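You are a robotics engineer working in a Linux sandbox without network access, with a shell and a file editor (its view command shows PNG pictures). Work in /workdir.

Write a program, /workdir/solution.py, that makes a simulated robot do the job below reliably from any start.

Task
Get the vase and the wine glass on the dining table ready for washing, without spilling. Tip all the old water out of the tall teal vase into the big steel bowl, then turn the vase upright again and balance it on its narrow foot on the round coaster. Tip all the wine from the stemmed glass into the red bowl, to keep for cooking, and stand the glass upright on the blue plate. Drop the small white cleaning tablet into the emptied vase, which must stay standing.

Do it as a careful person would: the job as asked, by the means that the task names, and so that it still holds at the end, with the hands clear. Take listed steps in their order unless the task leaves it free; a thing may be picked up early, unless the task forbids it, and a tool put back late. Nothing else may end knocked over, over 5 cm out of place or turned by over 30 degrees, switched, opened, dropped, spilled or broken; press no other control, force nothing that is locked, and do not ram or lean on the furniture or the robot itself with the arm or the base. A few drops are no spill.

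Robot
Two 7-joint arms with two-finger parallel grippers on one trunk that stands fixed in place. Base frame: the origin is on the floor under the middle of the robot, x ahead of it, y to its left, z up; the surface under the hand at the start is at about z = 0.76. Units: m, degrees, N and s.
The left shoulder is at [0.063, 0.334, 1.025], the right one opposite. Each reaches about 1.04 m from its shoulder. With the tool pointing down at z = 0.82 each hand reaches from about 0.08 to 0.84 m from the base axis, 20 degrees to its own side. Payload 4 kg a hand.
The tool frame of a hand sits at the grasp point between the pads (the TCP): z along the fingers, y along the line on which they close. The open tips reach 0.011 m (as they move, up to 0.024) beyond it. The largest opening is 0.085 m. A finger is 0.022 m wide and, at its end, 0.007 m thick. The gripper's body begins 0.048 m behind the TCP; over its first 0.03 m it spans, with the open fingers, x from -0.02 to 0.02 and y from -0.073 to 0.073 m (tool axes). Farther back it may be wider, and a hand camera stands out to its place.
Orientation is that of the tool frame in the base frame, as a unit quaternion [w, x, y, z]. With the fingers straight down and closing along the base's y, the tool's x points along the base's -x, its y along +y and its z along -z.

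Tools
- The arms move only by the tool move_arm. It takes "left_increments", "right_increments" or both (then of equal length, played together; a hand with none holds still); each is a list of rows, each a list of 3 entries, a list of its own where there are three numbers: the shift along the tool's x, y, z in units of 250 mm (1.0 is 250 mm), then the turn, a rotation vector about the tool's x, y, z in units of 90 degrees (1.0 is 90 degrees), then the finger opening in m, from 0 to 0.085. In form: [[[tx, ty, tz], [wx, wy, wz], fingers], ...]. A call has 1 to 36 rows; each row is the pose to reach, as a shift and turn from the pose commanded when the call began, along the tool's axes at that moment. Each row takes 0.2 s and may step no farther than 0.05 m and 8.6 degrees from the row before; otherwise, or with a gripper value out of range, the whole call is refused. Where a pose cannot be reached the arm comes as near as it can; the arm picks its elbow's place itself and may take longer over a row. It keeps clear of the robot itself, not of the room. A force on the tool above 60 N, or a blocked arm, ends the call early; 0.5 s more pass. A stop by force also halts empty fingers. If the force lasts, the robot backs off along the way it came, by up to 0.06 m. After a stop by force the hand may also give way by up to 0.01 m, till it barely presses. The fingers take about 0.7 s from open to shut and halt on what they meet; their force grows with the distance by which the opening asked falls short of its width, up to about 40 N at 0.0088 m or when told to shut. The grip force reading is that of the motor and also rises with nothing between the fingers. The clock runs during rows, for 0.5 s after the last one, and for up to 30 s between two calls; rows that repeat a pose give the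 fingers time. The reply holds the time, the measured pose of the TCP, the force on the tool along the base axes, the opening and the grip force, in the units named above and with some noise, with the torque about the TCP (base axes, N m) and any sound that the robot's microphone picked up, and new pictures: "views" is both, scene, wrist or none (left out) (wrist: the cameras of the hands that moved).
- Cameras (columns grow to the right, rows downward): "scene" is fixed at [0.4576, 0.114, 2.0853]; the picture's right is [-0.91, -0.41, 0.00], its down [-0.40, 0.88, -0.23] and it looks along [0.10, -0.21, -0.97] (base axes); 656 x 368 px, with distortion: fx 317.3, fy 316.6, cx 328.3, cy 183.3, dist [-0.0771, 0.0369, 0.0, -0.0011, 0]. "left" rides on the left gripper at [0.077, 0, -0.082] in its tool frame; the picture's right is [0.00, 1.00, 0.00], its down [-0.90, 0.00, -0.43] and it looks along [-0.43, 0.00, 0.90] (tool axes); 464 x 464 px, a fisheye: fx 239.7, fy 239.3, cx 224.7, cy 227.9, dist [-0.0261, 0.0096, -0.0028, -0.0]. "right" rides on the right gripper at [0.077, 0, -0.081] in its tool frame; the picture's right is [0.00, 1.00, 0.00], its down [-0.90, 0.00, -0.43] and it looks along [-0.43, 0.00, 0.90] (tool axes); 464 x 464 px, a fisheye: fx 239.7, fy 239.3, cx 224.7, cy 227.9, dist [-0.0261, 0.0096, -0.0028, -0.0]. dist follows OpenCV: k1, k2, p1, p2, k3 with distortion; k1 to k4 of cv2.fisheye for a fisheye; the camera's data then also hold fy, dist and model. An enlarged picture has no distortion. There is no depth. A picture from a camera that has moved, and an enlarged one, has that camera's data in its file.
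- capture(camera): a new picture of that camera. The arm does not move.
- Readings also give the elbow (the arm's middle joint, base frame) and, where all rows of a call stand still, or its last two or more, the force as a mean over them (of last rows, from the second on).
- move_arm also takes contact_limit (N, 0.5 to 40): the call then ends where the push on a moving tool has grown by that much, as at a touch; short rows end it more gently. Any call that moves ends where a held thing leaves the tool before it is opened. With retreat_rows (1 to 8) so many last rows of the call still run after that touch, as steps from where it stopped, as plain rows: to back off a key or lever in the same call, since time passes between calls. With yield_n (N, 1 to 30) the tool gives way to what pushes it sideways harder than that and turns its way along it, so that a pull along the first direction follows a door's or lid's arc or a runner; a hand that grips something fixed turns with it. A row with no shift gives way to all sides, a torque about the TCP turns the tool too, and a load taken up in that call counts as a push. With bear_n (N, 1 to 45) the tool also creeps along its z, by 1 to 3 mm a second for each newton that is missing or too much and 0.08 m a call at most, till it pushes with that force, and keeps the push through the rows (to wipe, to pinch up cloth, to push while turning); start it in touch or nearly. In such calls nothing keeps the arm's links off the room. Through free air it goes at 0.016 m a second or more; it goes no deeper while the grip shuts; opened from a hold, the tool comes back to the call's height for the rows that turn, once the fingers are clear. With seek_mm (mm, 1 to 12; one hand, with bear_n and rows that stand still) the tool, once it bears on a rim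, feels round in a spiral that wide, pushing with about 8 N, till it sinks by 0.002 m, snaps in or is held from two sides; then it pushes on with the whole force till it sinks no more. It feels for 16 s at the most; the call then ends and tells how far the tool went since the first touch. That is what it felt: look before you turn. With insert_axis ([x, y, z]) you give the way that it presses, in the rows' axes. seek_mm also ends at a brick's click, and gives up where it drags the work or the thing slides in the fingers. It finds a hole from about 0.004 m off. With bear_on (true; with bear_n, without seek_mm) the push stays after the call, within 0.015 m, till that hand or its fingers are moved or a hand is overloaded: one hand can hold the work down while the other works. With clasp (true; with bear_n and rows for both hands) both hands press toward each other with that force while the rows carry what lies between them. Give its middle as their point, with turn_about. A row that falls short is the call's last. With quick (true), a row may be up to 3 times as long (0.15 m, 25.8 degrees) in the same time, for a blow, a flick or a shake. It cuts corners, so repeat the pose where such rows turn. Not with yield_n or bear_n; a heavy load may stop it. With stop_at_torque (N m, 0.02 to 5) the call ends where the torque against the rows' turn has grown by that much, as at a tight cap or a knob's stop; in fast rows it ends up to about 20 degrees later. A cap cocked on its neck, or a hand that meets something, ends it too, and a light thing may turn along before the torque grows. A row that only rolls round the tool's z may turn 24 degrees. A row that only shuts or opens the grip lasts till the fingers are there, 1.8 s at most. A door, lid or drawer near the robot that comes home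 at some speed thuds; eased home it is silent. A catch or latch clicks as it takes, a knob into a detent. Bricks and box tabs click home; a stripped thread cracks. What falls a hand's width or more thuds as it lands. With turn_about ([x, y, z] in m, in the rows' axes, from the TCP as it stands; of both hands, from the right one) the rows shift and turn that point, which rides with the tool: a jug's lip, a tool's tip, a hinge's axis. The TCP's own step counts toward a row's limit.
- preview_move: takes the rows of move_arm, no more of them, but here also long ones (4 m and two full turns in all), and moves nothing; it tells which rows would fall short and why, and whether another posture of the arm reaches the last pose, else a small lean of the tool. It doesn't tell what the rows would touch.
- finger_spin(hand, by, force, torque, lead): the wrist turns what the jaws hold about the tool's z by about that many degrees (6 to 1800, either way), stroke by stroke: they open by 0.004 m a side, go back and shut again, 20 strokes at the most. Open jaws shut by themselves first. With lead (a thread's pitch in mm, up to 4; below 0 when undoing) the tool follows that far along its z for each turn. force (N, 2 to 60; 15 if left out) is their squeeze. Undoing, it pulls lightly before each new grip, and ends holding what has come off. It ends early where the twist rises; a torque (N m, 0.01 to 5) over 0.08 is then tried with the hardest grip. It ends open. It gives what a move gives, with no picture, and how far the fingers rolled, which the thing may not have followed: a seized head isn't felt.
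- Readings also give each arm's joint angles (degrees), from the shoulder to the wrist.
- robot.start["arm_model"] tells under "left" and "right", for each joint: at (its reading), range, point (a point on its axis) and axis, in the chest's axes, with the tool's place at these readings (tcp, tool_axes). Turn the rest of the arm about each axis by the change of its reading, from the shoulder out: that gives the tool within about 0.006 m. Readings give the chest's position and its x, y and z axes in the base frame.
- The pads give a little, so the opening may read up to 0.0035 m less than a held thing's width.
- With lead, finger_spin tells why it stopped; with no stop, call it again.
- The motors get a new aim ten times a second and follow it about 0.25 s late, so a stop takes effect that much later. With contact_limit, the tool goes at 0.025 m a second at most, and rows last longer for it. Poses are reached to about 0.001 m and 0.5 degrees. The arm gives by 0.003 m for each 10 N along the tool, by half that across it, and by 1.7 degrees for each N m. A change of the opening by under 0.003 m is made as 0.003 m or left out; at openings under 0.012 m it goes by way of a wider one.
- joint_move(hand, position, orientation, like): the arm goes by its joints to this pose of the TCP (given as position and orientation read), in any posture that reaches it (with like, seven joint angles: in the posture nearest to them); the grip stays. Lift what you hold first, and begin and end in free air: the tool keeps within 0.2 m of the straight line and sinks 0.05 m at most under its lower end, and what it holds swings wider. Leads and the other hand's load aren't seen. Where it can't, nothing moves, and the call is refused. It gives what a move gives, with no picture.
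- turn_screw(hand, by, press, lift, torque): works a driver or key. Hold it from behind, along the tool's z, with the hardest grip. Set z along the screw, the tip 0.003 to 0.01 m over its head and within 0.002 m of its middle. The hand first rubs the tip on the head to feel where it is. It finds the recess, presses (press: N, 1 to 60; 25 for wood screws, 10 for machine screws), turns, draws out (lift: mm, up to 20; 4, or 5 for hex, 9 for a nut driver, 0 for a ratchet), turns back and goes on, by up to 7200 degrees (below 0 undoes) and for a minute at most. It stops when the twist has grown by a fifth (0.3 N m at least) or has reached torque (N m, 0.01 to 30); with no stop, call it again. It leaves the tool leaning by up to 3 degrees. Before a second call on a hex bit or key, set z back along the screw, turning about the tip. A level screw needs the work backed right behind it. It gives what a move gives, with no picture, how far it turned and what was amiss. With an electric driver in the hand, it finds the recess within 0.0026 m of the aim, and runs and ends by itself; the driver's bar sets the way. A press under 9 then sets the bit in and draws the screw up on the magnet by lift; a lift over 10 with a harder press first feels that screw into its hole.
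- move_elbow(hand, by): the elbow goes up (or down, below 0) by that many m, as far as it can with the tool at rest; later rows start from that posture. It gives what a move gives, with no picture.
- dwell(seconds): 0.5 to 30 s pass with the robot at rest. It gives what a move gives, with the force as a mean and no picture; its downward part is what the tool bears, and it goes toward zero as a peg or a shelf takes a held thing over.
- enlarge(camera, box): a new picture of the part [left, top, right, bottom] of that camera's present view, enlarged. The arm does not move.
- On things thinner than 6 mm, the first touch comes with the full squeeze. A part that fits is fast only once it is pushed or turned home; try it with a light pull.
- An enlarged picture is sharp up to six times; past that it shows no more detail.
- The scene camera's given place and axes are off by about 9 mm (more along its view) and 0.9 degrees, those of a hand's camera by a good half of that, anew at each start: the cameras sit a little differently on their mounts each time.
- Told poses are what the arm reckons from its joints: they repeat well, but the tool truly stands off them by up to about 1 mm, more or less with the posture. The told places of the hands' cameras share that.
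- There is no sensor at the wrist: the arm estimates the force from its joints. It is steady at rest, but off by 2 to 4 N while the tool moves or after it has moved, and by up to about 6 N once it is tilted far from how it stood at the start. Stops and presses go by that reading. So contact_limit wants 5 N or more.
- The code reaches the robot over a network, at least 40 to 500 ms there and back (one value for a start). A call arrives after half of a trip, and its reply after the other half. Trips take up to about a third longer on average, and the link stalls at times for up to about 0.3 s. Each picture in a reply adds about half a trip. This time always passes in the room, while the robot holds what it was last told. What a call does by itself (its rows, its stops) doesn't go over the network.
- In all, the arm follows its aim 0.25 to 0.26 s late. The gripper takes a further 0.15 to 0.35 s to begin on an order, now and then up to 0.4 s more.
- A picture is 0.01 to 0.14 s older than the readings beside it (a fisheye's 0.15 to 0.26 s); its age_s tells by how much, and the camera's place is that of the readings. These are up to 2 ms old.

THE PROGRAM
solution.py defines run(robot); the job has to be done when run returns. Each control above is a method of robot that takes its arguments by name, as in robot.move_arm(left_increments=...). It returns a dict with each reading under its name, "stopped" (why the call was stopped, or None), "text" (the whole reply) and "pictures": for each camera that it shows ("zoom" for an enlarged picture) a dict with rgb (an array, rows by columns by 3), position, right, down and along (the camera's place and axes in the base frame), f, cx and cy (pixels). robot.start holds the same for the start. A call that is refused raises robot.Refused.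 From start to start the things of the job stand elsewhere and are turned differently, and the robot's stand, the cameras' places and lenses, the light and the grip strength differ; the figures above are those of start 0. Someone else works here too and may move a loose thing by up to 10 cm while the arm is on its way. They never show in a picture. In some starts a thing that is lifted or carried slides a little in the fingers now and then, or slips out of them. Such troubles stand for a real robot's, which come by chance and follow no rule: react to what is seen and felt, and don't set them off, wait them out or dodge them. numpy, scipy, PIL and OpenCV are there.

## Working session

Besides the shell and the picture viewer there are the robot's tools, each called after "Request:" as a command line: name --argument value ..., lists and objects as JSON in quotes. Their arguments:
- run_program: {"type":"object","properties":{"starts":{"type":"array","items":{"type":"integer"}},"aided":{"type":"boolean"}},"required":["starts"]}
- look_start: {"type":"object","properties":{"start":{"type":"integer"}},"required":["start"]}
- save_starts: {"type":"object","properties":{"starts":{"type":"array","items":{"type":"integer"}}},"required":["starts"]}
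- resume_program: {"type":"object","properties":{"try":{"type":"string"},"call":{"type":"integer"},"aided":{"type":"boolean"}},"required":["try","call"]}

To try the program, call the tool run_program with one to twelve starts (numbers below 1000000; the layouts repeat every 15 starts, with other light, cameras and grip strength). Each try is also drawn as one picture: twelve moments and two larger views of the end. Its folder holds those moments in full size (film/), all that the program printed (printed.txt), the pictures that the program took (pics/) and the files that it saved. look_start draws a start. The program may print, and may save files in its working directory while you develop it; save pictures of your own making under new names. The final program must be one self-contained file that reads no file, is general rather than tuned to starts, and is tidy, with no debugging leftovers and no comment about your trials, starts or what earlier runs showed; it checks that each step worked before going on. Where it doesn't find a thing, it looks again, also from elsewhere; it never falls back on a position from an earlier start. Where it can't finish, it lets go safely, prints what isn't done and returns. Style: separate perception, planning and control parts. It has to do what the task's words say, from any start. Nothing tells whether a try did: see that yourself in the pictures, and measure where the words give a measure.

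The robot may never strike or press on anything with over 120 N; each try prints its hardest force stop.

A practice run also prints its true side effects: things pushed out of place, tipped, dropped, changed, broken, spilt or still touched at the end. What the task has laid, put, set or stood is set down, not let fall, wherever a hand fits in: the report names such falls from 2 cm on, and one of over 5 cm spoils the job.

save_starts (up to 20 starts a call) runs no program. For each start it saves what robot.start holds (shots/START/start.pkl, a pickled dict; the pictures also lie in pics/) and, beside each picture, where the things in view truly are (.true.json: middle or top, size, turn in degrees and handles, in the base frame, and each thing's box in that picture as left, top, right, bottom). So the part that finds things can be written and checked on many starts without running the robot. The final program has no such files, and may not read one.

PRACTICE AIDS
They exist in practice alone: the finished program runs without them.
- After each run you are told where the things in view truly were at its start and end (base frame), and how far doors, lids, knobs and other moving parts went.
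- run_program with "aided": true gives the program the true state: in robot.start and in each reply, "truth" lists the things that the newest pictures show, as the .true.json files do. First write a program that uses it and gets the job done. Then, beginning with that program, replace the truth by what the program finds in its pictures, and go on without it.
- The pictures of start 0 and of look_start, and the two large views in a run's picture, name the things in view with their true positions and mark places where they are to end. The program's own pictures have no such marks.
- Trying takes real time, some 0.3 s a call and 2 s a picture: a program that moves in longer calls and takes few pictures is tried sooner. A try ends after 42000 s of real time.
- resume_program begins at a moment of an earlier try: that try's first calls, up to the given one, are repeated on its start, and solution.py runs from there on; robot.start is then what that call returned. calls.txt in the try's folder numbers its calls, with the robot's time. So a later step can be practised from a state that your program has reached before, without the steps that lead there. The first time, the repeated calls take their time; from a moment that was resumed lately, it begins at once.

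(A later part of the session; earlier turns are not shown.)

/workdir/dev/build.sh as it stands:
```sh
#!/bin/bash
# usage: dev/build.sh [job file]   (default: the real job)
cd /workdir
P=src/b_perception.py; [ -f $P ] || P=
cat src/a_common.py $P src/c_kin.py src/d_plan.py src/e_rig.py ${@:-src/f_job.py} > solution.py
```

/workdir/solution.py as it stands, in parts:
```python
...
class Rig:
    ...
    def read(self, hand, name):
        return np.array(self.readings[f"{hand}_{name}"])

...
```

```bash
cd /workdir && cat src/e_rig.py; sed -n 1,200p src/f_job.py
```

```text
# ======================================================================================
# Control
# ======================================================================================

# Speeds as (metres, degrees) per row.
FREE = (0.035, 7.0)
CARRY = (0.02, 4.0)
CAREFUL = (0.008, 2.0)
FEEL = (0.002, 1.0)
MAX_ROWS = 36
# Up to this tilt nothing runs out.
DRY_TILT = 50
SLIDE_LIMIT = 0.012
TABLET_OPENING = 0.06
ROUNDS = 16


class Moved(Failed):
    """A thing is no longer where the plan has it."""


class Missing(Failed):
    """A thing does not show from any side."""


class Refused(Failed):
    """The robot would not begin a move."""


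class Stopped(Failed):
    """A move has ended early, on a touch or a slip."""


class Rig:
    """The robot's calls in terms of poses, and its latest readings."""

    def __init__(self, robot):
        self.robot = robot
        self.readings = robot.start
        self.fingers = {hand: OPEN for hand in HANDS}

    def read(self, hand, name):
        return np.array(self.readings[f"{hand}_{name}"])

    def joints(self, hand):
        return self.read(hand, "joint angles")

    def pose(self, hand):
        return tool_pose(self.readings, hand)

    def twist(self, hand):
        """The torque on the tool about the line of its fingers."""
        return self.read(hand, "wrist_torque") @ self.pose(hand)[:3, 2]

    def load(self):
        """The weight that both hands bear together."""
        return -sum(self.read(hand, "force")[2] for hand in HANDS)

    def grips(self, hand):
        """Whether something keeps the fingers from closing as far as they were told to."""
        return self.read(hand, "opening") > self.fingers[hand] + 0.002

    def call(self, name, **arguments):
        """Makes a call that moves or waits, and raises if it did not run to its end."""
        try:
            self.readings = getattr(self.robot, name)(**arguments)
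        except self.robot.Refused as refusal:
            raise Refused(f"{name} was refused: {refusal}") from refusal
        if self.readings["stopped"]:
            raise Stopped(self.readings["stopped"])

    def wait(self, seconds):
        self.call("dwell", seconds=seconds)

    def send(self, steps, **options):
        """Plays rows; steps holds each hand's poses relative to its present aim."""
        for hand, poses in steps.items():
            options[f"{hand}_increments"] = [
                [(pose[:3, 3] / 0.25).tolist(), (rotation_between(np.eye(4), pose) / 90).tolist(),
                 self.fingers[hand]] for pose in poses]
        self.call("move_arm", **options)

    def follow(self, paths, speed, **options):
        """Moves one hand, or both in step, along paths that begin where the hands are."""
        gaps = [[pose_gap(a, b) for a, b in zip(path, path[1:])] for path in paths.values()]
        clock = np.append(0, np.cumsum((np.array(gaps) / speed).max((0, 2)) + 1e-6))

        def pose_at(path, moment):
            index = min(np.interp(moment, clock, np.arange(len(clock))), len(clock) - 1 - 1e-9)
            return blend(path[int(index)], path[int(index) + 1], index % 1)

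        marks = np.linspace(0, clock[-1], 2 + int(clock[-1] / (MAX_ROWS - 4)))
        for begin, end in zip(marks, marks[1:]):
            count = np.arange(1, np.ceil(end - begin) + 4)
            paces = np.minimum(np.minimum(count, count[::-1]), 4)
            moments = begin + (end - begin) * np.cumsum(paces) / paces.sum()
            self.send({hand: np.linalg.inv(pose_at(path, begin)) @ [pose_at(path, m) for m in moments]
                       for hand, path in paths.items()}, **options)
            for hand, path in paths.items():
                distance, angle = pose_gap(self.pose(hand), pose_at(path, end))
                if distance > 0.015 or angle > 5:
                    raise Failed(f"the {hand} hand fell short by {distance:.3f} m and {angle:.0f} degrees")

    def move(self, hand, goal, speed, **options):
        self.follow({hand: [self.pose(hand), goal]}, speed, **options)

    def feel(self, hand, goal):
        """Moves slowly towards the goal until the hand pushes on something; tells whether it did."""
        try:
            self.move(hand, goal, FEEL, contact_limit=6)
        except Stopped:
            return True
        return False

    def grip(self, hand, opening):
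        """Sets the fingers, waits until they rest, and returns their opening."""
        self.fingers[hand] = float(opening)
        self.send({hand: [np.eye(4)] * 3})
        return float(self.read(hand, "opening"))

    def swing(self, hand, arm, goal, splits=3):
        """Goes to a posture by the joints; a swing that the robot refuses is made in pieces."""
        start, pose = self.joints(hand), arm.forward(goal)[0]
        orientation = np.roll(Rotation.from_matrix(pose[:3, :3]).as_quat(), 1)
        try:
            self.call("joint_move", hand=hand, position=pose[:3, 3].tolist(),
                      orientation=orientation.tolist(), like=goal.tolist())
        except Refused:
            if splits:
                self.swing(hand, arm, (start + goal) / 2, splits - 1)
                self.swing(hand, arm, goal, splits - 1)
            else:
                self.follow({hand: arm.forward(np.linspace(start, goal, 6))[0]}, FREE)


class Job:
    """The steps of the job, each one checked before the next begins."""

    def __init__(self, robot):
        self.rig, self.eyes = Rig(robot), Eyes(robot)
        self.views = self.eyes.views_of(robot.start)
        self.places, self.seen, self.hard_to_see = {}, set(), set()
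        self.planner = Planner(robot.start, self.places, self.rig.joints)
        # The hand that carries something, that thing, and the tool's pose when it took it.
        self.carrier = self.carried = self.taken_at = None
        self.hold = None
        self.emptied = set()
        self.tablet_in_vase = False

    # ----- looking -----

    def notice(self, views, shape, anywhere=False):
        """Updates a thing's place if the views show it, near its last place or anywhere."""
        known = {thing: place for thing, place in self.places.items() if not (anywhere and thing is shape)}
        place = self.eyes.find(shape, views, known)
        if place is None or self.planner.is_inside_arm(shape, place):
            return False
        self.places[shape] = place
        self.seen.add(shape)
        return True

    def off_centre(self, chore):
        """How far a vessel stands from the middle of its stand."""
        if self.carried is chore.vessel or not {chore.vessel, chore.stand} <= set(self.places):
            return np.inf
        return pose_gap(self.places[chore.vessel], self.planner.on_stand(chore))[0]

    def is_hidden(self, shape):
        return (shape is self.carried or shape is TABLET and self.tablet_in_vase
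                or shape is COASTER and self.off_centre(WATER) < 0.04)

    def look(self):
        self.views, self.seen = self.eyes.capture(CAMERAS), set()
        for shape in THINGS:
            if not self.is_hidden(shape):
                self.notice(self.views, shape)

    def seek(self, *shapes):
        """Looks from other sides, with the free hands, for those things that the last look didn't show."""
        views = list(self.views)
        for shape in (shape for shape in shapes if shape not in self.seen):
            for hand in (hand for hand in HANDS if hand != self.carrier):
                aim = self.places.get(shape, shift(0.6, 0.2 * outward(hand), TABLE_Z))
                for pose in self.planner.lookouts(hand, aim, self.bend(hand)):
                    if shape not in self.seen:
                        self.travel(hand, pose, self.bend(hand))
                        views += self.eyes.capture([hand])
                        self.notice(views, shape)
                self.park(hand)
            if shape not in self.seen and not self.notice(views, shape, anywhere=True):
                raise Missing(f"found no {shape.name}")

    def verify(self, *needed):
        """Looks again, and raises if anything has been moved or is slipping from the fingers."""
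        before = dict(self.places)
        self.look()
        if self.carried:
            self.verify_held()
        if self.carried in (VASE, GLASS):
            self.verify_seated()
        self.seek(*needed)
        for shape, place in before.items():
            if pose_gap(place, self.places[shape])[0] > 0.02:
                raise Moved(f"the {shape.name} has been moved")

    def verify_held(self):
        if not self.rig.grips(self.carrier):
            raise Failed(f"the {self.carried.name} has left the fingers")

    def verify_seated(self):
        self.gauge_slide()
        if abs(self.hold.slide) > SLIDE_LIMIT and self.carried not in self.emptied:
            raise Failed(f"the {self.carried.name} has slid too far to be tipped")

    def verify_no_wine(self):
        if self.eyes.sees_wine_at(*self.eyes.capture([self.carrier]), self.rig.pose(self.carrier)):
            self.emptied.remove(GLASS)
            raise Failed("there is still wine in the glass")

    def survey(self):
        """Turns the hands to the table, and calibrates the cameras on what they see meanwhile."""
        for share in (0.5, 1):
            for hand in HANDS:
                start, goal = self.rig.joints(hand), self.planner.above(hand, rest_pose(hand), 1)
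                self.rig.swing(hand, self.planner.arms[hand], start + share * (goal - start))
            self.views += self.eyes.capture(CAMERAS if share == 1 else HANDS)
        self.eyes.calibrate(self.views)
        for shape in THINGS:
            self.notice(self.views, shape)

    # ----- moving -----

    def bend(self, hand):
        return 1 if self.rig.joints(hand)[5] > 0 else -1

    def reach(self, hand, goal):
        """Goes straight to a pose near by, or by the joints if that would run into their limits."""
        if self.planner.can_go_straight(hand, goal):
            self.rig.move(hand, goal, FREE)
        else:
            self.rig.swing(hand, self.planner.arms[hand], self.planner.joints_for(hand, goal, self.bend(hand)))

    def travel(self, hand, goal, bend):
        """Rises over everything on the table, swings across, looks, and comes down to the goal."""
        arm, pose = self.planner.arms[hand], self.rig.pose(hand)
        if np.less(pose_gap(pose, goal), (0.01, 3)).all():
            return
        if pose[2, 3] < TRAVEL_Z - 0.02:
            self.reach(hand, arm.forward(self.planner.above(hand, pose, self.bend(hand)))[0])
        for joints in self.planner.joint_route(hand, self.planner.above(hand, goal, bend)):
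            self.rig.swing(hand, arm, joints)
        if goal[2, 3] < TRAVEL_Z - 0.1:
            self.verify()
        if pose_gap(self.rig.pose(hand), goal)[0] > 0.005:
            self.reach(hand, goal)

    def park(self, hand):
        self.travel(hand, rest_pose(hand), self.bend(hand))
        if self.rig.fingers[hand] < OPEN:
            self.rig.grip(hand, OPEN)

    def close_in(self, hand, shape, stages, bend):
        """Goes through poses that lead to a thing, correcting each by a new look at it."""
        planned = self.places[shape]
        self.park(other(hand))
        self.travel(hand, stages[0], bend)
        way_back = []
        try:
            for stage in stages[1:]:
                way_back.insert(0, self.rig.pose(hand))
                self.verify()
                if shape not in self.seen | self.hard_to_see:
                    self.hard_to_see.add(shape)
                    raise Moved(f"the {shape.name} does not show where it was")
                if pose_gap(planned, self.places[shape])[1] > 15:
                    raise Moved(f"the {shape.name} has been turned")
                goal = self.places[shape] @ np.linalg.inv(planned) @ stage
                self.rig.move(hand, goal, CAREFUL, contact_limit=10)
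        except Failed:
            self.rig.follow({hand: [self.rig.pose(hand), *way_back]}, CAREFUL)
            raise

    def take(self, hand, shape, width, squeeze):
        """Closes the fingers on a thing and lifts it off."""
        self.carrier, self.carried, self.taken_at = hand, shape, self.rig.pose(hand)
        if abs(self.rig.grip(hand, width - squeeze) - width) > 0.006:
            raise Failed(f"the fingers missed the {shape.name}")
        self.rig.move(hand, shift(z=0.02) @ self.taken_at, CAREFUL)

    def let_go(self):
        """Opens the fingers and backs off; from the vase, which may lean on one of them, over its rim."""
        hand, shape = self.carrier, self.carried
        self.carrier = self.carried = None
        self.rig.grip(hand, TABLET_OPENING if shape is TABLET else OPEN)
        pose = self.rig.pose(hand)
        if pose[2, 3] < TRAVEL_Z - 0.02:
            clear = shift(z=0.035 if shape is VASE else 0) @ pose
            self.rig.follow({hand: [pose, clear, clear @ shift(z=-BACK_OFF)]}, CAREFUL)

    # ----- the vase and the glass -----

    def held_foot(self):
        return self.hold.foot(self.rig.pose(self.carrier))

    def gauge_slide(self):
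        """Notes how far the vessel has slid: the vase by the last look, the glass by its taper."""
        if self.carried is VASE:
            gripped = self.held_foot() @ shift(z=self.hold.slide)
            self.hold.slide = self.eyes.measure_slide(self.views[CAMERAS.index(self.carrier)], gripped)
        else:
            self.hold.slide = max(-0.04, (self.rig.read(self.carrier, "opening") - WINE.grip_width) / GLASS_TAPER)

    def carry(self, way):
        if way.merit < HOPELESS:
            raise Failed(f"the {self.carrier} arm cannot take the {self.carried.name} there")
        try:
            self.rig.follow({self.carrier: way.path}, CARRY)
            self.rig.move(self.carrier, way.path[-1], CAREFUL)
        finally:
            self.places[self.carried] = shift(*self.held_foot()[:3, 3])

    def carry_over(self, place):
        self.carry(self.planner.carry_over(self.hold, self.rig.joints(self.carrier), place))

    def lay_fingers_on(self, helper, pose):
        """Closes in on the vessel's side until the holding hand feels the push."""
        twists = []
        for gap in (0.006, 0.001, -0.001, -0.003, -0.005, -0.008):
            self.rig.move(helper, pose @ shift(-gap), CAREFUL)
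            self.rig.wait(0.5)
            twists.append(self.rig.twist(self.carrier))
            if abs(twists[-1] - twists[0]) > 0.12:
                return
```

```bash
cd /workdir && sed -n 200,420p src/f_job.py
```

```text
                return
        raise Failed("the supporting fingers did not meet the vase")

    def drain(self):
        """Waits until the load on the hands has stopped falling."""
        loads = []
        while len(loads) < 2 or loads[-2] - loads[-1] > 0.25:
            self.rig.wait(2)
            loads.append(self.rig.load())
        self.verify_held()

    def tip_out(self, pour):
        """Tips the vessel slowly while it runs, lets it drip off, and turns it upright again."""
        try:
            self.rig.follow(pour.paths(0, DRY_TILT), CARRY)
            self.verify()
            self.rig.follow(pour.paths(DRY_TILT, pour.tilts[-1]), CAREFUL)
            self.drain()
            self.emptied.add(self.carried)
        finally:
            self.rig.follow(pour.paths(pour.tilt_at(self.carrier, self.rig.pose(self.carrier)), 0), CARRY)

    def tip_out_with_help(self, pour):
        helper = other(self.carrier)
        on_vase = pour.start(helper)
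        beside, back = on_vase @ shift(-0.025), on_vase @ HELPER_BACK
        self.rig.grip(helper, 0)
        self.travel(helper, back, -1)
        try:
            self.rig.move(helper, beside, CARRY)
            self.verify()
            self.lay_fingers_on(helper, on_vase)
            self.tip_out(pour)
        finally:
            self.rig.follow({helper: [self.rig.pose(helper), beside, back]}, CARRY)

    def empty(self, chore):
        self.verify(chore.bowl)
        carry, pour = self.planner.pour(self.hold, self.rig.joints(self.carrier))
        self.carry(carry)
        self.verify(chore.bowl)
        try:
            (self.tip_out_with_help if chore.two_handed else self.tip_out)(pour)
        finally:
            self.park(other(self.carrier))
        if self.carried is GLASS:
            self.verify_no_wine()

    def upright_at(self, place):
        """The tool's pose that stands the held vessel on a place without turning it."""
        facing = self.held_foot()[:2, 0]
        return heading(*place[:3, 3], np.degrees(np.arctan2(facing[1], facing[0]))) @ self.hold.tool

    def lower(self, place):
        self.rig.move(self.carrier, shift(z=0.025) @ self.upright_at(place), CAREFUL)

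    def set_down(self, place):
        """Feels down until the vessel's foot bears on the place, and lets go.

        A touch that comes too early only counts if it comes three times at the same height.
        """
        goal, heights = self.upright_at(place), [np.inf, np.inf]
        while self.rig.grips(self.carrier) and self.rig.feel(self.carrier, shift(z=-0.016) @ goal):
            heights.append(self.rig.pose(self.carrier)[2, 3])
            if heights[-1] < goal[2, 3] + 0.004 or heights[-3] - heights[-1] < 0.002:
                break
        self.places[self.carried] = place
        self.let_go()

    def stand(self, chore):
        """Puts the vessel on its stand, allowing for a vase that hangs askew."""
        if pose_gap(self.held_foot(), self.planner.on_stand(chore))[0] > 0.05:
            self.verify(chore.stand)
            self.carry_over(self.planner.on_stand(chore))
            self.verify(chore.stand)
        self.lower(self.planner.on_stand(chore))
        self.verify()
        aim = self.planner.on_stand(chore)
        if self.carried is VASE:
            aim = shift(*-self.eyes.measure_sway(self.views, self.held_foot())) @ aim
            self.lower(aim)
        self.set_down(aim)

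    def do_chore(self, chore):
        """Empties a vessel and stands it in its place, as far as that is still to do."""
        if not self.carried:
            self.seek(chore.vessel, *{chore.bowl, chore.stand} - set(self.places))
            self.hold, grip = self.planner.choose_hold(chore, chore.vessel in self.emptied)
            self.close_in(self.hold.hand, chore.vessel, self.planner.approach(chore.vessel, grip), -1)
            self.take(self.hold.hand, chore.vessel, chore.grip_width, chore.squeeze)
        if chore.vessel not in self.emptied:
            self.empty(chore)
        self.stand(chore)

    # ----- the tablet -----

    def pick_tablet(self):
        self.seek(TABLET)
        hand, stages, width = self.planner.tablet_approach()
        self.rig.grip(hand, TABLET_OPENING)
        self.close_in(hand, TABLET, stages, 1)
        self.take(hand, TABLET, width, squeeze=0.007)
        self.rig.move(hand, stages[0], CARRY)
        self.verify(VASE)

    def peer_into_vase(self):
        hand, pose = self.planner.peering()
        self.park(other(hand))
        self.travel(hand, pose, 1)
        self.tablet_in_vase = self.eyes.sees_tablet_in(*self.eyes.capture([hand]), self.places[VASE])

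    def do_tablet(self):
        """Drops the tablet into the vase. If it doesn't show in there, it is looked for on the table."""
        if not self.carried:
            if TABLET not in self.seen or not self.eyes.vase_bottoms:
                self.peer_into_vase()
            if self.tablet_in_vase:
                return
            self.pick_tablet()
        self.close_in(self.carrier, VASE, self.planner.tablet_drop(self.carrier)[0], 1)
        self.verify_held()
        self.let_go()
        self.peer_into_vase()
        if not self.tablet_in_vase:
            self.clear_hands()
            self.tablet_in_vase = not self.notice(self.eyes.capture(CAMERAS), TABLET, anywhere=True)

    # ----- the whole job -----

    def put_back(self):
        """Sets down what is held: where it was taken, or a vessel that has left there on a free spot."""
        hand = self.carrier
        has_left = pose_gap(self.rig.pose(hand), self.taken_at)[0] > 0.04
        if self.carried is TABLET:
            if has_left:
                self.travel(hand, self.taken_at @ shift(z=-0.08), 1)
            self.rig.feel(hand, self.taken_at)
            self.let_go()
            return
        self.look()
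        self.gauge_slide()
        spot = self.places[self.carried]
        if has_left:
            spot = self.planner.free_spot(self.carried, self.rig.pose(hand))
            self.carry_over(spot)
            self.lower(spot)
        self.set_down(spot)

    def clear_hands(self):
        if self.carried:
            self.rig.wait(1)
            if self.rig.grips(self.carrier):
                self.put_back()
            else:
                self.let_go()
        for hand in HANDS:
            self.park(hand)

    def take_stock(self, failure):
        """Looks at how things stand, with the hands clear unless a thing has merely been moved."""
        if not self.places:
            self.survey()
            return
        if not isinstance(failure, Moved):
            self.clear_hands()
        self.look()
        self.seek(*self.emptied - {self.carried})
        if self.is_hidden(COASTER):
            self.notice(self.views, COASTER)

    def to_do(self):
        """What is not done yet, in the task's order: the thing to handle, and the step in words."""
        steps = []
        for chore in (WATER, WINE):
            if chore.vessel not in self.emptied:
                steps.append((chore.vessel, f"tipping the {chore.vessel.name} out into the {chore.bowl.name}"))
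            if self.off_centre(chore) > chore.leeway or chore.vessel not in self.seen:
                steps.append((chore.vessel, f"standing the {chore.vessel.name} on the {chore.stand.name}"))
        if not self.tablet_in_vase:
            steps.append((TABLET, "dropping the tablet into the vase"))
        return steps

    def run(self):
        handlers = {VASE: partial(self.do_chore, WATER), GLASS: partial(self.do_chore, WINE), TABLET: self.do_tablet}
        failure = None
        for _ in range(ROUNDS):
            try:
                self.take_stock(failure)
                if not self.to_do():
                    print("The job is done.")
                    return
                handlers[self.carried or self.to_do()[0][0]]()
                failure = None
            except Failed as error:
                print(f"A step did not work: {error}")
                if isinstance(error, Missing) and isinstance(failure, Missing):
                    break
                failure = error
        self.give_up()

    def give_up(self):
        for _ in range(3):
            try:
                self.clear_hands()
                self.look()
                break
            except Failed as error:
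                print(f"The hands are not clear yet: {error}")
        for _, step in self.to_do():
            print(f"Not done: {step}")


def run(robot):
    Job(robot).run()
```

```bash
cd /workdir && dev/build.sh src/f_job.py dev/log.py dev/notruth.py && python3 -c "import ast;ast.parse(open('solution.py').read())" && cat dev/notruth.py dev/tr.sh dev/hand.sh dev/errs.sh; df -h /workdir | tail -1
```

```text
USE_TRUTH=False
#!/bin/bash
# dev/tr.sh run t0 t1 : compact trace
grep -v '^   ' /workdir/runs/*$1/trace.txt | awk -v a=${2:-0} -v b=${3:-9999} '{ if ($1+0>0) t=$1+0; if (t>=a && t<=b) print }' | sed -E 's/do_chore>//; s/move_arm//; s/^([0-9.]+) [a-z_>]*>([a-z_]+) /\1 \2 /; s/J\[[^]]*\]//g; s/; the commanded.*//; s/  */ /g; s/\. / /g' | cut -c1-${W:-200}
#!/bin/bash
# dev/hand.sh run : changes of the in-hand pose
/workdir/dev/tr.sh $1 | grep -E 'in hand|!!|TRUTH' | grep -v refused | sed -E 's/^([0-9]+)[.0-9]* ([a-z_]+) .*(op 0\.0[2-8][0-9]* [0-9]+).*\| /\1 \2 \3 /; s/^([0-9]+)[.0-9]* ([a-z_]+) .*\| /\1 \2 /; s/in hand //; s/-0([ .])/0\1/g; s/\[ /[/' | awk '{k=$(NF-2) $(NF-1) $NF; if (k!=p || $2=="lower") print; p=k}' | cut -c1-90
#!/bin/bash
# dev/errs.sh run : per thing, the sequence of distinct errors (mm)
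for t in "steel bowl" "red bowl" "blue plate" coaster vase "wine glass" tablet; do echo -n "${t:0:6}: "; grep "find $t " /workdir/runs/*$1/trace.txt | grep err | sed -E 's/.*find [a-z ]+ \[([0-9]+).*err \[ *([-0-9.]+) +([-0-9.]+).*/\1 \2 \3/' | awk '{k=sprintf("%.0f,%.0f",$2,$3); if (k!=p) printf "%s:(%s) ",$1,k; p=k} END {print ""}' | sed 's/-0,/0,/g; s/,-0)/,0)/g'; done
/dev/vda        252G  5.0G   77G   7% /
```

Request:
run_program --starts '[29,35,36,37,38,39]' --aided true

```text
start 29: the program ran to its end; ended at 507 s after 267 calls; force stops 0; side effects: none; picture: runs/032_start29/film.png
truly, at the start (base frame, m): tall vase middle [0.635, 0.2, 0.905], turned -34.0 degrees; steel mixing bowl middle [0.747, -0.106, 0.822], turned 91.0 degrees; coaster middle [0.487, -0.113, 0.763], turned 58.0 degrees; wine glass middle [0.494, -0.243, 0.855], turned -105.0 degrees; popcorn bowl middle [0.707, -0.515, 0.806], turned 89.0 degrees; waffle plate middle [0.432, -0.446, 0.773], turned 32.0 degrees; dishwasher tablet middle [0.416, 0.122, 0.768], turned 124.0 degrees
truly, at the end (base frame, m): tall vase middle [0.486, -0.112, 0.912], turned -151.0 degrees; steel mixing bowl middle [0.747, -0.106, 0.822], turned 91.0 degrees; coaster middle [0.487, -0.113, 0.763], turned 58.0 degrees; wine glass middle [0.433, -0.442, 0.86], turned -135.0 degrees; popcorn bowl middle [0.707, -0.515, 0.806], turned 89.0 degrees; waffle plate middle [0.432, -0.446, 0.773], turned 32.0 degrees
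A step did not work: stopped (right hand): the held thing left the tool; the commanded pose is now the measured one
A step did not work: the right hand fell short by 0.039 m and 0 degrees
tablet seen to land False 0.07
tablet seen to land True 0.64
The job is done.

start 35: the program ran to its end; ended at 419 s after 213 calls; force stops 0; side effects: none; picture: runs/032_start35/film.png
truly, at the start (base frame, m): tall vase middle [0.657, 0.128, 0.905], turned -87.0 degrees; steel mixing bowl middle [0.733, -0.167, 0.822], turned 88.0 degrees; coaster middle [0.497, -0.189, 0.763], turned -9.0 degrees; wine glass middle [0.402, -0.309, 0.855], turned 78.0 degrees; popcorn bowl middle [0.691, -0.55, 0.806], turned -26.0 degrees; waffle plate middle [0.409, -0.486, 0.773], turned -171.0 degrees; dishwasher tablet middle [0.526, 0.097, 0.768], turned 61.0 degrees
truly, at the end (base frame, m): tall vase middle [0.497, -0.188, 0.912], turned -17.0 degrees; steel mixing bowl middle [0.733, -0.167, 0.822], turned 88.0 degrees; coaster middle [0.497, -0.189, 0.763], turned -9.0 degrees; wine glass middle [0.409, -0.483, 0.86], turned 44.0 degrees; popcorn bowl middle [0.691, -0.55, 0.806], turned -26.0 degrees; waffle plate middle [0.409, -0.486, 0.773], turned -171.0 degrees
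tablet seen to land True 0.84
The job is done.

start 36: the program ran to its end; ended at 435 s after 230 calls; force stops 0; side effects: none; picture: runs/032_start36/film.png
truly, at the start (base frame, m): tall vase middle [0.379, 0.238, 0.905], turned -84.0 degrees; steel mixing bowl middle [0.782, -0.052, 0.822], turned 91.0 degrees; coaster middle [0.539, -0.068, 0.763], turned 141.0 degrees; wine glass middle [0.485, -0.248, 0.855], turned 84.0 degrees; popcorn bowl middle [0.736, -0.409, 0.806], turned -6.0 degrees; waffle plate middle [0.479, -0.418, 0.773], turned 96.0 degrees; dishwasher tablet middle [0.584, 0.337, 0.768], turned -48.0 degrees
truly, at the end (base frame, m): tall vase middle [0.543, -0.072, 0.912], turned 140.0 degrees; steel mixing bowl middle [0.782, -0.052, 0.822], turned 91.0 degrees; coaster middle [0.539, -0.068, 0.763], turned 141.0 degrees; wine glass middle [0.479, -0.416, 0.86], turned 63.0 degrees; popcorn bowl middle [0.736, -0.409, 0.806], turned -6.0 degrees; waffle plate middle [0.479, -0.418, 0.773], turned 96.0 degrees; dishwasher tablet middle [0.557, -0.084, 0.783], turned -11.0 degrees
TRUTH MOVED vase [0.534, -0.068, 0.915] -> [0.543, -0.072, 0.912] tilt 0 at 166.5
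tablet seen to land True 0.99
The job is done.

start 37: the program ran to its end; ended at 440 s after 212 calls; force stops 0; side effects: none; picture: runs/032_start37/film.png
truly, at the start (base frame, m): tall vase middle [0.497, 0.257, 0.905], turned 140.0 degrees; steel mixing bowl middle [0.742, -0.134, 0.822], turned -87.0 degrees; coaster middle [0.409, -0.091, 0.763], turned -107.0 degrees; wine glass middle [0.466, -0.219, 0.855], turned -151.0 degrees; popcorn bowl middle [0.762, -0.451, 0.806], turned -92.0 degrees; waffle plate middle [0.442, -0.421, 0.773], turned -103.0 degrees; dishwasher tablet middle [0.645, 0.185, 0.768], turned 160.0 degrees
truly, at the end (base frame, m): tall vase middle [0.41, -0.091, 0.912], turned -149.0 degrees; steel mixing bowl middle [0.742, -0.134, 0.822], turned -87.0 degrees; coaster middle [0.409, -0.091, 0.763], turned -107.0 degrees; wine glass middle [0.441, -0.418, 0.86], turned -176.0 degrees; popcorn bowl middle [0.762, -0.451, 0.806], turned -92.0 degrees; waffle plate middle [0.442, -0.421, 0.773], turned -103.0 degrees
tablet seen to land True 0.65
The job is done.

start 38: the program ran to its end; ended at 371 s after 214 calls; force stops 0; side effects: none; picture: runs/032_start38/film.png
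truly, at the start (base frame, m): tall vase middle [0.682, 0.105, 0.905], turned 41.0 degrees; steel mixing bowl middle [0.763, -0.149, 0.822], turned 89.0 degrees; coaster middle [0.512, 0.052, 0.763], turned -8.0 degrees; wine glass middle [0.411, -0.321, 0.855], turned -32.0 degrees; popcorn bowl middle [0.727, -0.428, 0.806], turned 89.0 degrees; waffle plate middle [0.504, -0.542, 0.773], turned -3.0 degrees; dishwasher tablet middle [0.467, 0.154, 0.768], turned -49.0 degrees
truly, at the end (base frame, m): tall vase middle [0.511, 0.048, 0.912], turned 132.0 degrees; steel mixing bowl middle [0.763, -0.149, 0.822], turned 89.0 degrees; coaster middle [0.512, 0.052, 0.763], turned -8.0 degrees; wine glass middle [0.504, -0.539, 0.86], turned -49.0 degrees; popcorn bowl middle [0.727, -0.428, 0.806], turned 89.0 degrees; waffle plate middle [0.504, -0.542, 0.773], turned -3.0 degrees
tablet seen to land True 0.67
The job is done.

start 39: the program ran to its end; ended at 360 s after 195 calls; force stops 0; side effects: none; picture: runs/032_start39/film.png
truly, at the start (base frame, m): tall vase middle [0.682, 0.224, 0.905], turned 26.0 degrees; steel mixing bowl middle [0.737, -0.073, 0.822], turned 89.0 degrees; coaster middle [0.399, -0.022, 0.763], turned 16.0 degrees; wine glass middle [0.481, -0.224, 0.855], turned 47.0 degrees; popcorn bowl middle [0.738, -0.34, 0.806], turned -5.0 degrees; waffle plate middle [0.402, -0.471, 0.773], turned -7.0 degrees; dishwasher tablet middle [0.452, 0.256, 0.768], turned 47.0 degrees
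truly, at the end (base frame, m): tall vase middle [0.399, -0.023, 0.912], turned 81.0 degrees; steel mixing bowl middle [0.737, -0.073, 0.822], turned 89.0 degrees; coaster middle [0.399, -0.022, 0.763], turned 16.0 degrees; wine glass middle [0.404, -0.468, 0.86], turned 5.0 degrees; popcorn bowl middle [0.738, -0.34, 0.806], turned -5.0 degrees; waffle plate middle [0.402, -0.471, 0.773], turned -7.0 degrees
tablet seen to land True 0.74
The job is done.
```

```bash
cd /workdir; dev/hand.sh 032_start29; grep -n "left the tool\|fell short" runs/032_start29/trace.txt | cut -c1-200
```

```text
60 take op 0.0787 41 tilt 0 [-129 0 -2.]
62 take op 0.0787 41 tilt 0 [-130 1 -1.]
70 carry op 0.0787 41 tilt 0 [-130 0 -1.]
72 carry op 0.0787 41 tilt 0 [-130 1 -1.]
103 lay_fingers_on tilt 0 [-130 0 -1.]
104 lay_fingers_on tilt 0 [-130 0 -2.]
108 tip_out op 0.0787 41 tilt 50 [-130 0 -1.]
114 tip_out op 0.0787 42 tilt 84 [-130 0 -2.]
119 tip_out op 0.0787 42 tilt 120 [-130 0 -3.]
122 drain tilt 120 [-131 0 -2.]
132 tip_out op 0.0784 41 tilt 1 [-129 -1 -2.]
138 reach tilt 0 [-129 0 -2.]
158 carry op 0.0784 41 tilt 0 [-130 -1 -2.]
162 carry op 0.0784 41 tilt 0 [-129 0 -3.]
164 carry op 0.0784 42 tilt 0 [-129 -1 -2.]
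169 lower op 0.0784 41 tilt 0 [-129 -1 -2.]
172 lower op 0.0784 41 tilt 1 [-130 -1 -2.]
 !! stopped in row 17 (right hand): the force on the tool changed by as much as was asked
176 set_down op 0.0784 41 tilt 0 [-129 0 -2.]
232 take op 0.0736 41 tilt 1 [-19 1 -2.]
234 take op 0.0733 41 tilt 0 [-19 1 -1.]
241 carry op 0.0717 41 tilt 0 [-16 0 0.]
242 carry op 0.071 41 tilt 0 [-16 1 -1.]
254 tip_out op 0.071 41 tilt 87 [-16 0 -1.]
259 tip_out op 0.071 40 tilt 125 [-17 0 -1.]
262 drain tilt 125 [-16 1 -1.]
273 tip_out op 0.071 40 tilt 0 [-17 0 -1.]
279 carry op 0.071 41 tilt 1 [-16 1 -1.]
280 carry op 0.071 40 tilt 0 [-16 0 -1.]
285 lower op 0.071 40 tilt 0 [-17 0 -1.]
 !! stopped in row 21 (right hand): the force on the tool changed by as much as was asked
291 set_down op 0.0643 38 tilt 0 [-9 0 1.]
346 take op 0.025 23 tilt 0 [-1 0 18.]
350 pick_tablet op 0.025 23 tilt 1 [-2 0 18.]
354 reach op 0.025 23 tilt 8 [-1 0 18.]
 !! joint_move stopped (right hand): the held thing left the tool
357 travel tilt 0 [-37 -17 334.]
359 clear_hands tilt 0 [-35 -18 333.]
460 take op 0.025 23 tilt 0 [1 1 18.]
462 take op 0.025 23 tilt 1 [1 0 18.]
468 reach op 0.025 24 tilt 2 [2 0 18.]
476 travel op 0.025 23 tilt 13 [0 0 21.]
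477 reach op 0.025 24 tilt 14 [1 0 22.]
481 close_in op 0.025 23 tilt 14 [1 -1 21.]
484 close_in op 0.025 23 tilt 14 [1 0 21.]
301:  !! joint_move stopped (right hand): the held thing left the tool; the commanded pose is now the measured one
```

View /workdir/runs/032_start29/film.png

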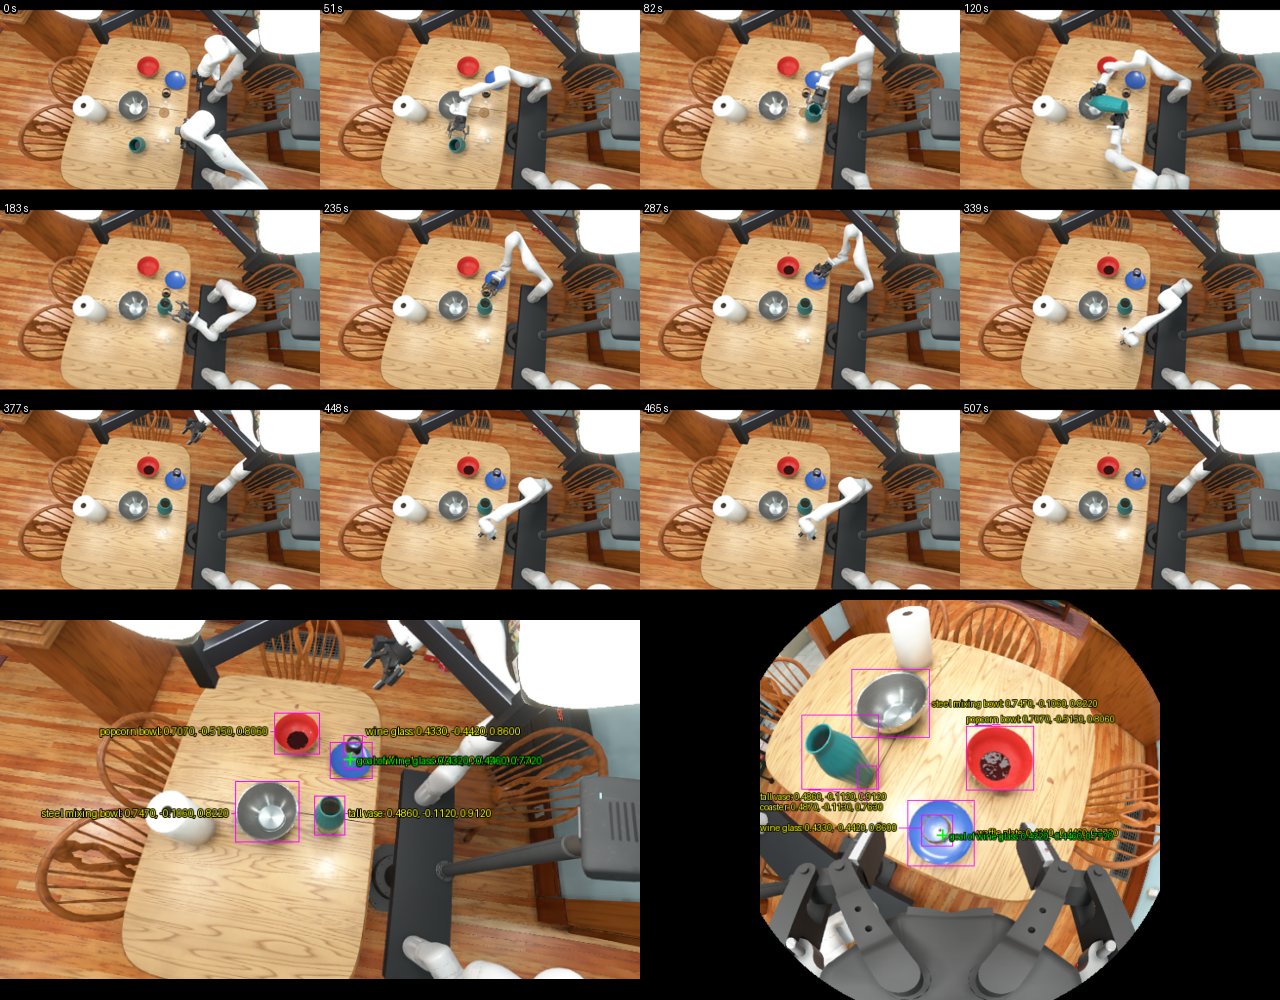

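```bash
cd /workdir && W=220 dev/tr.sh 032_start29 345 400; grep -v '^   ' runs/032_start29/trace.txt | awk '$1>=353 && $1<=368' | cut -c1-330
```

```text
345.0 close_in right [0.417 0.122 0.786] op 0.0605 0.0 F[0.1 0.3 1.2]
346.9 take right [0.416 0.122 0.786] op 0.025 23.6 F[ 1.4 -0.6 1.3] load -0.20 twist 0.03 | tilt 0 in hand [-1 -0 18.]
348.9 take right [0.417 0.123 0.807] op 0.025 23.7 F[1 0.6 0.2] load 0.80 twist 0.18 | tilt 1 in hand [-1 -0 18.]
350.8 pick_tablet right [0.417 0.122 0.865] op 0.025 23.9 F[ 0.1 -0.1 -0.3] load 1.40 twist 0.22 | tilt 1 in hand [-2 0 18.]
354.8 reach right [0.424 0.132 1.058] op 0.025 23.8 F[ 0 -0.3 0.7] load 0.50 twist 0.07 | tilt 8 in hand [-1 0 18.]
 !! joint_move stopped (right hand): the held thing left the tool
357.2 travel joint_move right [0.461 0.068 1.105] op 0.0192 0.0 F[ 1.1 -1.3 2.1] load -1.40 twist 0.23 | tilt 0 in hand [-37 -17 334.]
359.0 clear_hands dwell load 1.90 twist 0.02 | tilt 0 in hand [-35 -18 333.]
360.9 let_go right [0.46 0.07 1.103] op 0.0605 0.1 F[0.4 0.2 0 ]
362.9 let_go right [0.459 0.073 1.129] op 0.0605 0.1 F[ 2 -0.4 -0.3]
364.9 reach right [0.478 0.085 1.051] op 0.0605 0.0 F[1.5 0.6 1.1]
369.7 travel joint_move right [ 0.476 -0.118 1.266] op 0.0605 0.0 F[ 1.6 -0.5 1.1]
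374.5 travel joint_move right [ 0.419 -0.49 1.29 ] op 0.0605 0.0 F[2.3 0.6 0.2]
376.3 park right [ 0.42 -0.49 1.29] op 0.0851 0.1 F[2.2 0.5 0.2]
383.9 travel joint_move right [ 0.409 -0.113 1.18 ] op 0.0851 0.2 F[ 2 -0.8 0.3]
385.7 reach right [ 0.409 -0.114 1.123] op 0.0851 0.0 F[0.7 0.9 1.9]
 !! joint_move joint_move was refused: it found no way there; nothing moved
385.7 travel joint_move left [0.42 0.41 1.29] op 0.0851 0.1 F[-2.6 -3.1 -0.6]
 !! joint_move joint_move was refused: it found no way there; nothing moved
385.7 travel joint_move left [0.42 0.41 1.29] op 0.0851 0.1 F[-2.6 -3.1 -0.6]
389.5 travel joint_move left [0.449 0.197 1.378] op 0.0851 0.0 F[-0.7 -4.3 -2.4]
392.3 travel joint_move left [0.419 0.109 1.514] op 0.0851 0.1 F[-2.4 -4.2 -1.3]
 !! joint_move joint_move was refused: it found no way there; nothing moved
392.3 travel joint_move left [0.419 0.109 1.514] op 0.0851 0.1 F[-2.4 -4.2 -1.3]
395.5 travel joint_move left [0.423 0.149 1.604] op 0.0851 0.0 F[-3.7 -3.4 3 ]
398.3 travel joint_move left [0.479 0.235 1.576] op 0.0851 0.1 F[-4.4 -3.3 6.3]
354.8 do_tablet>close_in>travel>reach move_arm right [0.424 0.132 1.058] J[  52   50    2   27   -2  111 -109] op 0.025 23.8 F[ 0.  -0.3  0.7] load 0.50 twist 0.07 | tilt 8 in hand [-1.  0. 18.]
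357.2 do_tablet>close_in>travel joint_move right [0.461 0.068 1.105] J[ 49  43   3  32   5 110 -88] op 0.0192 0.0 F[ 1.1 -1.3  2.1] load -1.40 twist 0.23 | tilt 0 in hand [-37. -17. 334.]
359.0 take_stock>clear_hands dwell  load 1.90 twist 0.02 | tilt 0 in hand [-35. -18. 333.]
360.9 take_stock>clear_hands>let_go move_arm right [0.46  0.07  1.103] J[ 49  43   3  32   5 110 -88] op 0.0605 0.1 F[0.4 0.2 0. ]
362.9 take_stock>clear_hands>let_go move_arm right [0.459 0.073 1.129] J[ 50  46   9  21   0 118 -86] op 0.0605 0.1 F[ 2.  -0.4 -0.3]
364.9 take_stock>clear_hands>park>travel>reach move_arm right [0.478 0.085 1.051] J[ 50  52   9  26   2 112 -83] op 0.0605 0.0 F[1.5 0.6 1.1]
```

```bash
cd /workdir && dev/build.sh && (python3 -m pyflakes solution.py 2>&1 | head; awk 'length>120 {print FILENAME": "FNR": "length}' solution.py; python3 - <<'E'
import re,ast
src=open('solution.py').read()
t=ast.parse(src)
names=[]
for n in ast.walk(t):
    if isinstance(n,(ast.FunctionDef,ast.ClassDef)): names.append(n.name)
for n in t.body:
    if isinstance(n,ast.Assign):
        for x in n.targets:
            if isinstance(x,ast.Name): names.append(x.id)
    if isinstance(n,(ast.Import,ast.ImportFrom)):
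        names+= [a.asname or a.name for a in n.names]
for n in sorted(set(names)):
    if len(re.findall(r'\b'+n+r'\b',src))<2: print('unused',n)
attrs=set(re.findall(r'self\.(\w+)',src))
for a in attrs:
    if len(re.findall(r'\b'+a+r'\b',src))<2: print('attr',a)
print(len(src.splitlines()))
print(re.findall(r'\n\n\n\n.*',src))
E
grep -n "open(\|truth\|print(" solution.py; grep -n -B3 "^# =====" solution.py | head -60)
```

```text
python3.13: No module named pyflakes
1574
['\n\n\n\n# ======================================================================================']
1550:                    print("The job is done.")
1555:                print(f"A step did not work: {error}")
1568:                print(f"The hands are not clear yet: {error}")
1570:            print(f"Not done: {step}")
13-from scipy import ndimage, optimize
14-from scipy.spatial.transform import Rotation
15-
16:# ======================================================================================
17-# Shared geometry
18:# ======================================================================================
--
133-
134-
135-
136:# ======================================================================================
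137-# Perception
138:# ======================================================================================
--
525-        change = ndimage.median_filter(self.vase_bottoms[-1] - self.vase_bottoms[0], 7)
526-        return change.max() - np.median(change) > 0.2
527-
528:# ======================================================================================
529-# Planning
530:# ======================================================================================
--
1026-        side, best = np.unravel_index(np.argmax(merits - (90 - pitch) / 300 - abs(yaw) / 2000), merits.shape)
1027-        return HANDS[side], poses[best]
1028-
1029:# ======================================================================================
1030-# Control
1031:# ======================================================================================
```

```bash
cd /workdir && python3 - <<'E'
import re
for f,lead in (('a_common',0),('b_perception',2),('c_kin',2),('d_plan',2),('e_rig',2),('f_job',2)):
    p=f'src/{f}.py'; s=open(p).read().strip('\n')
    open(p,'w').write('\n'*lead+s+'\n')
E
dev/build.sh && python3 -c "
import re
s=open('solution.py').read(); print(re.findall(r'\n\n\n\n.*',s), len(s.splitlines()))
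import solution" && cp solution.py /tmp/solution_033.py && rm -rf /tmp/src_033 && cp -r src /tmp/src_033
```

```text
[] 1575
```

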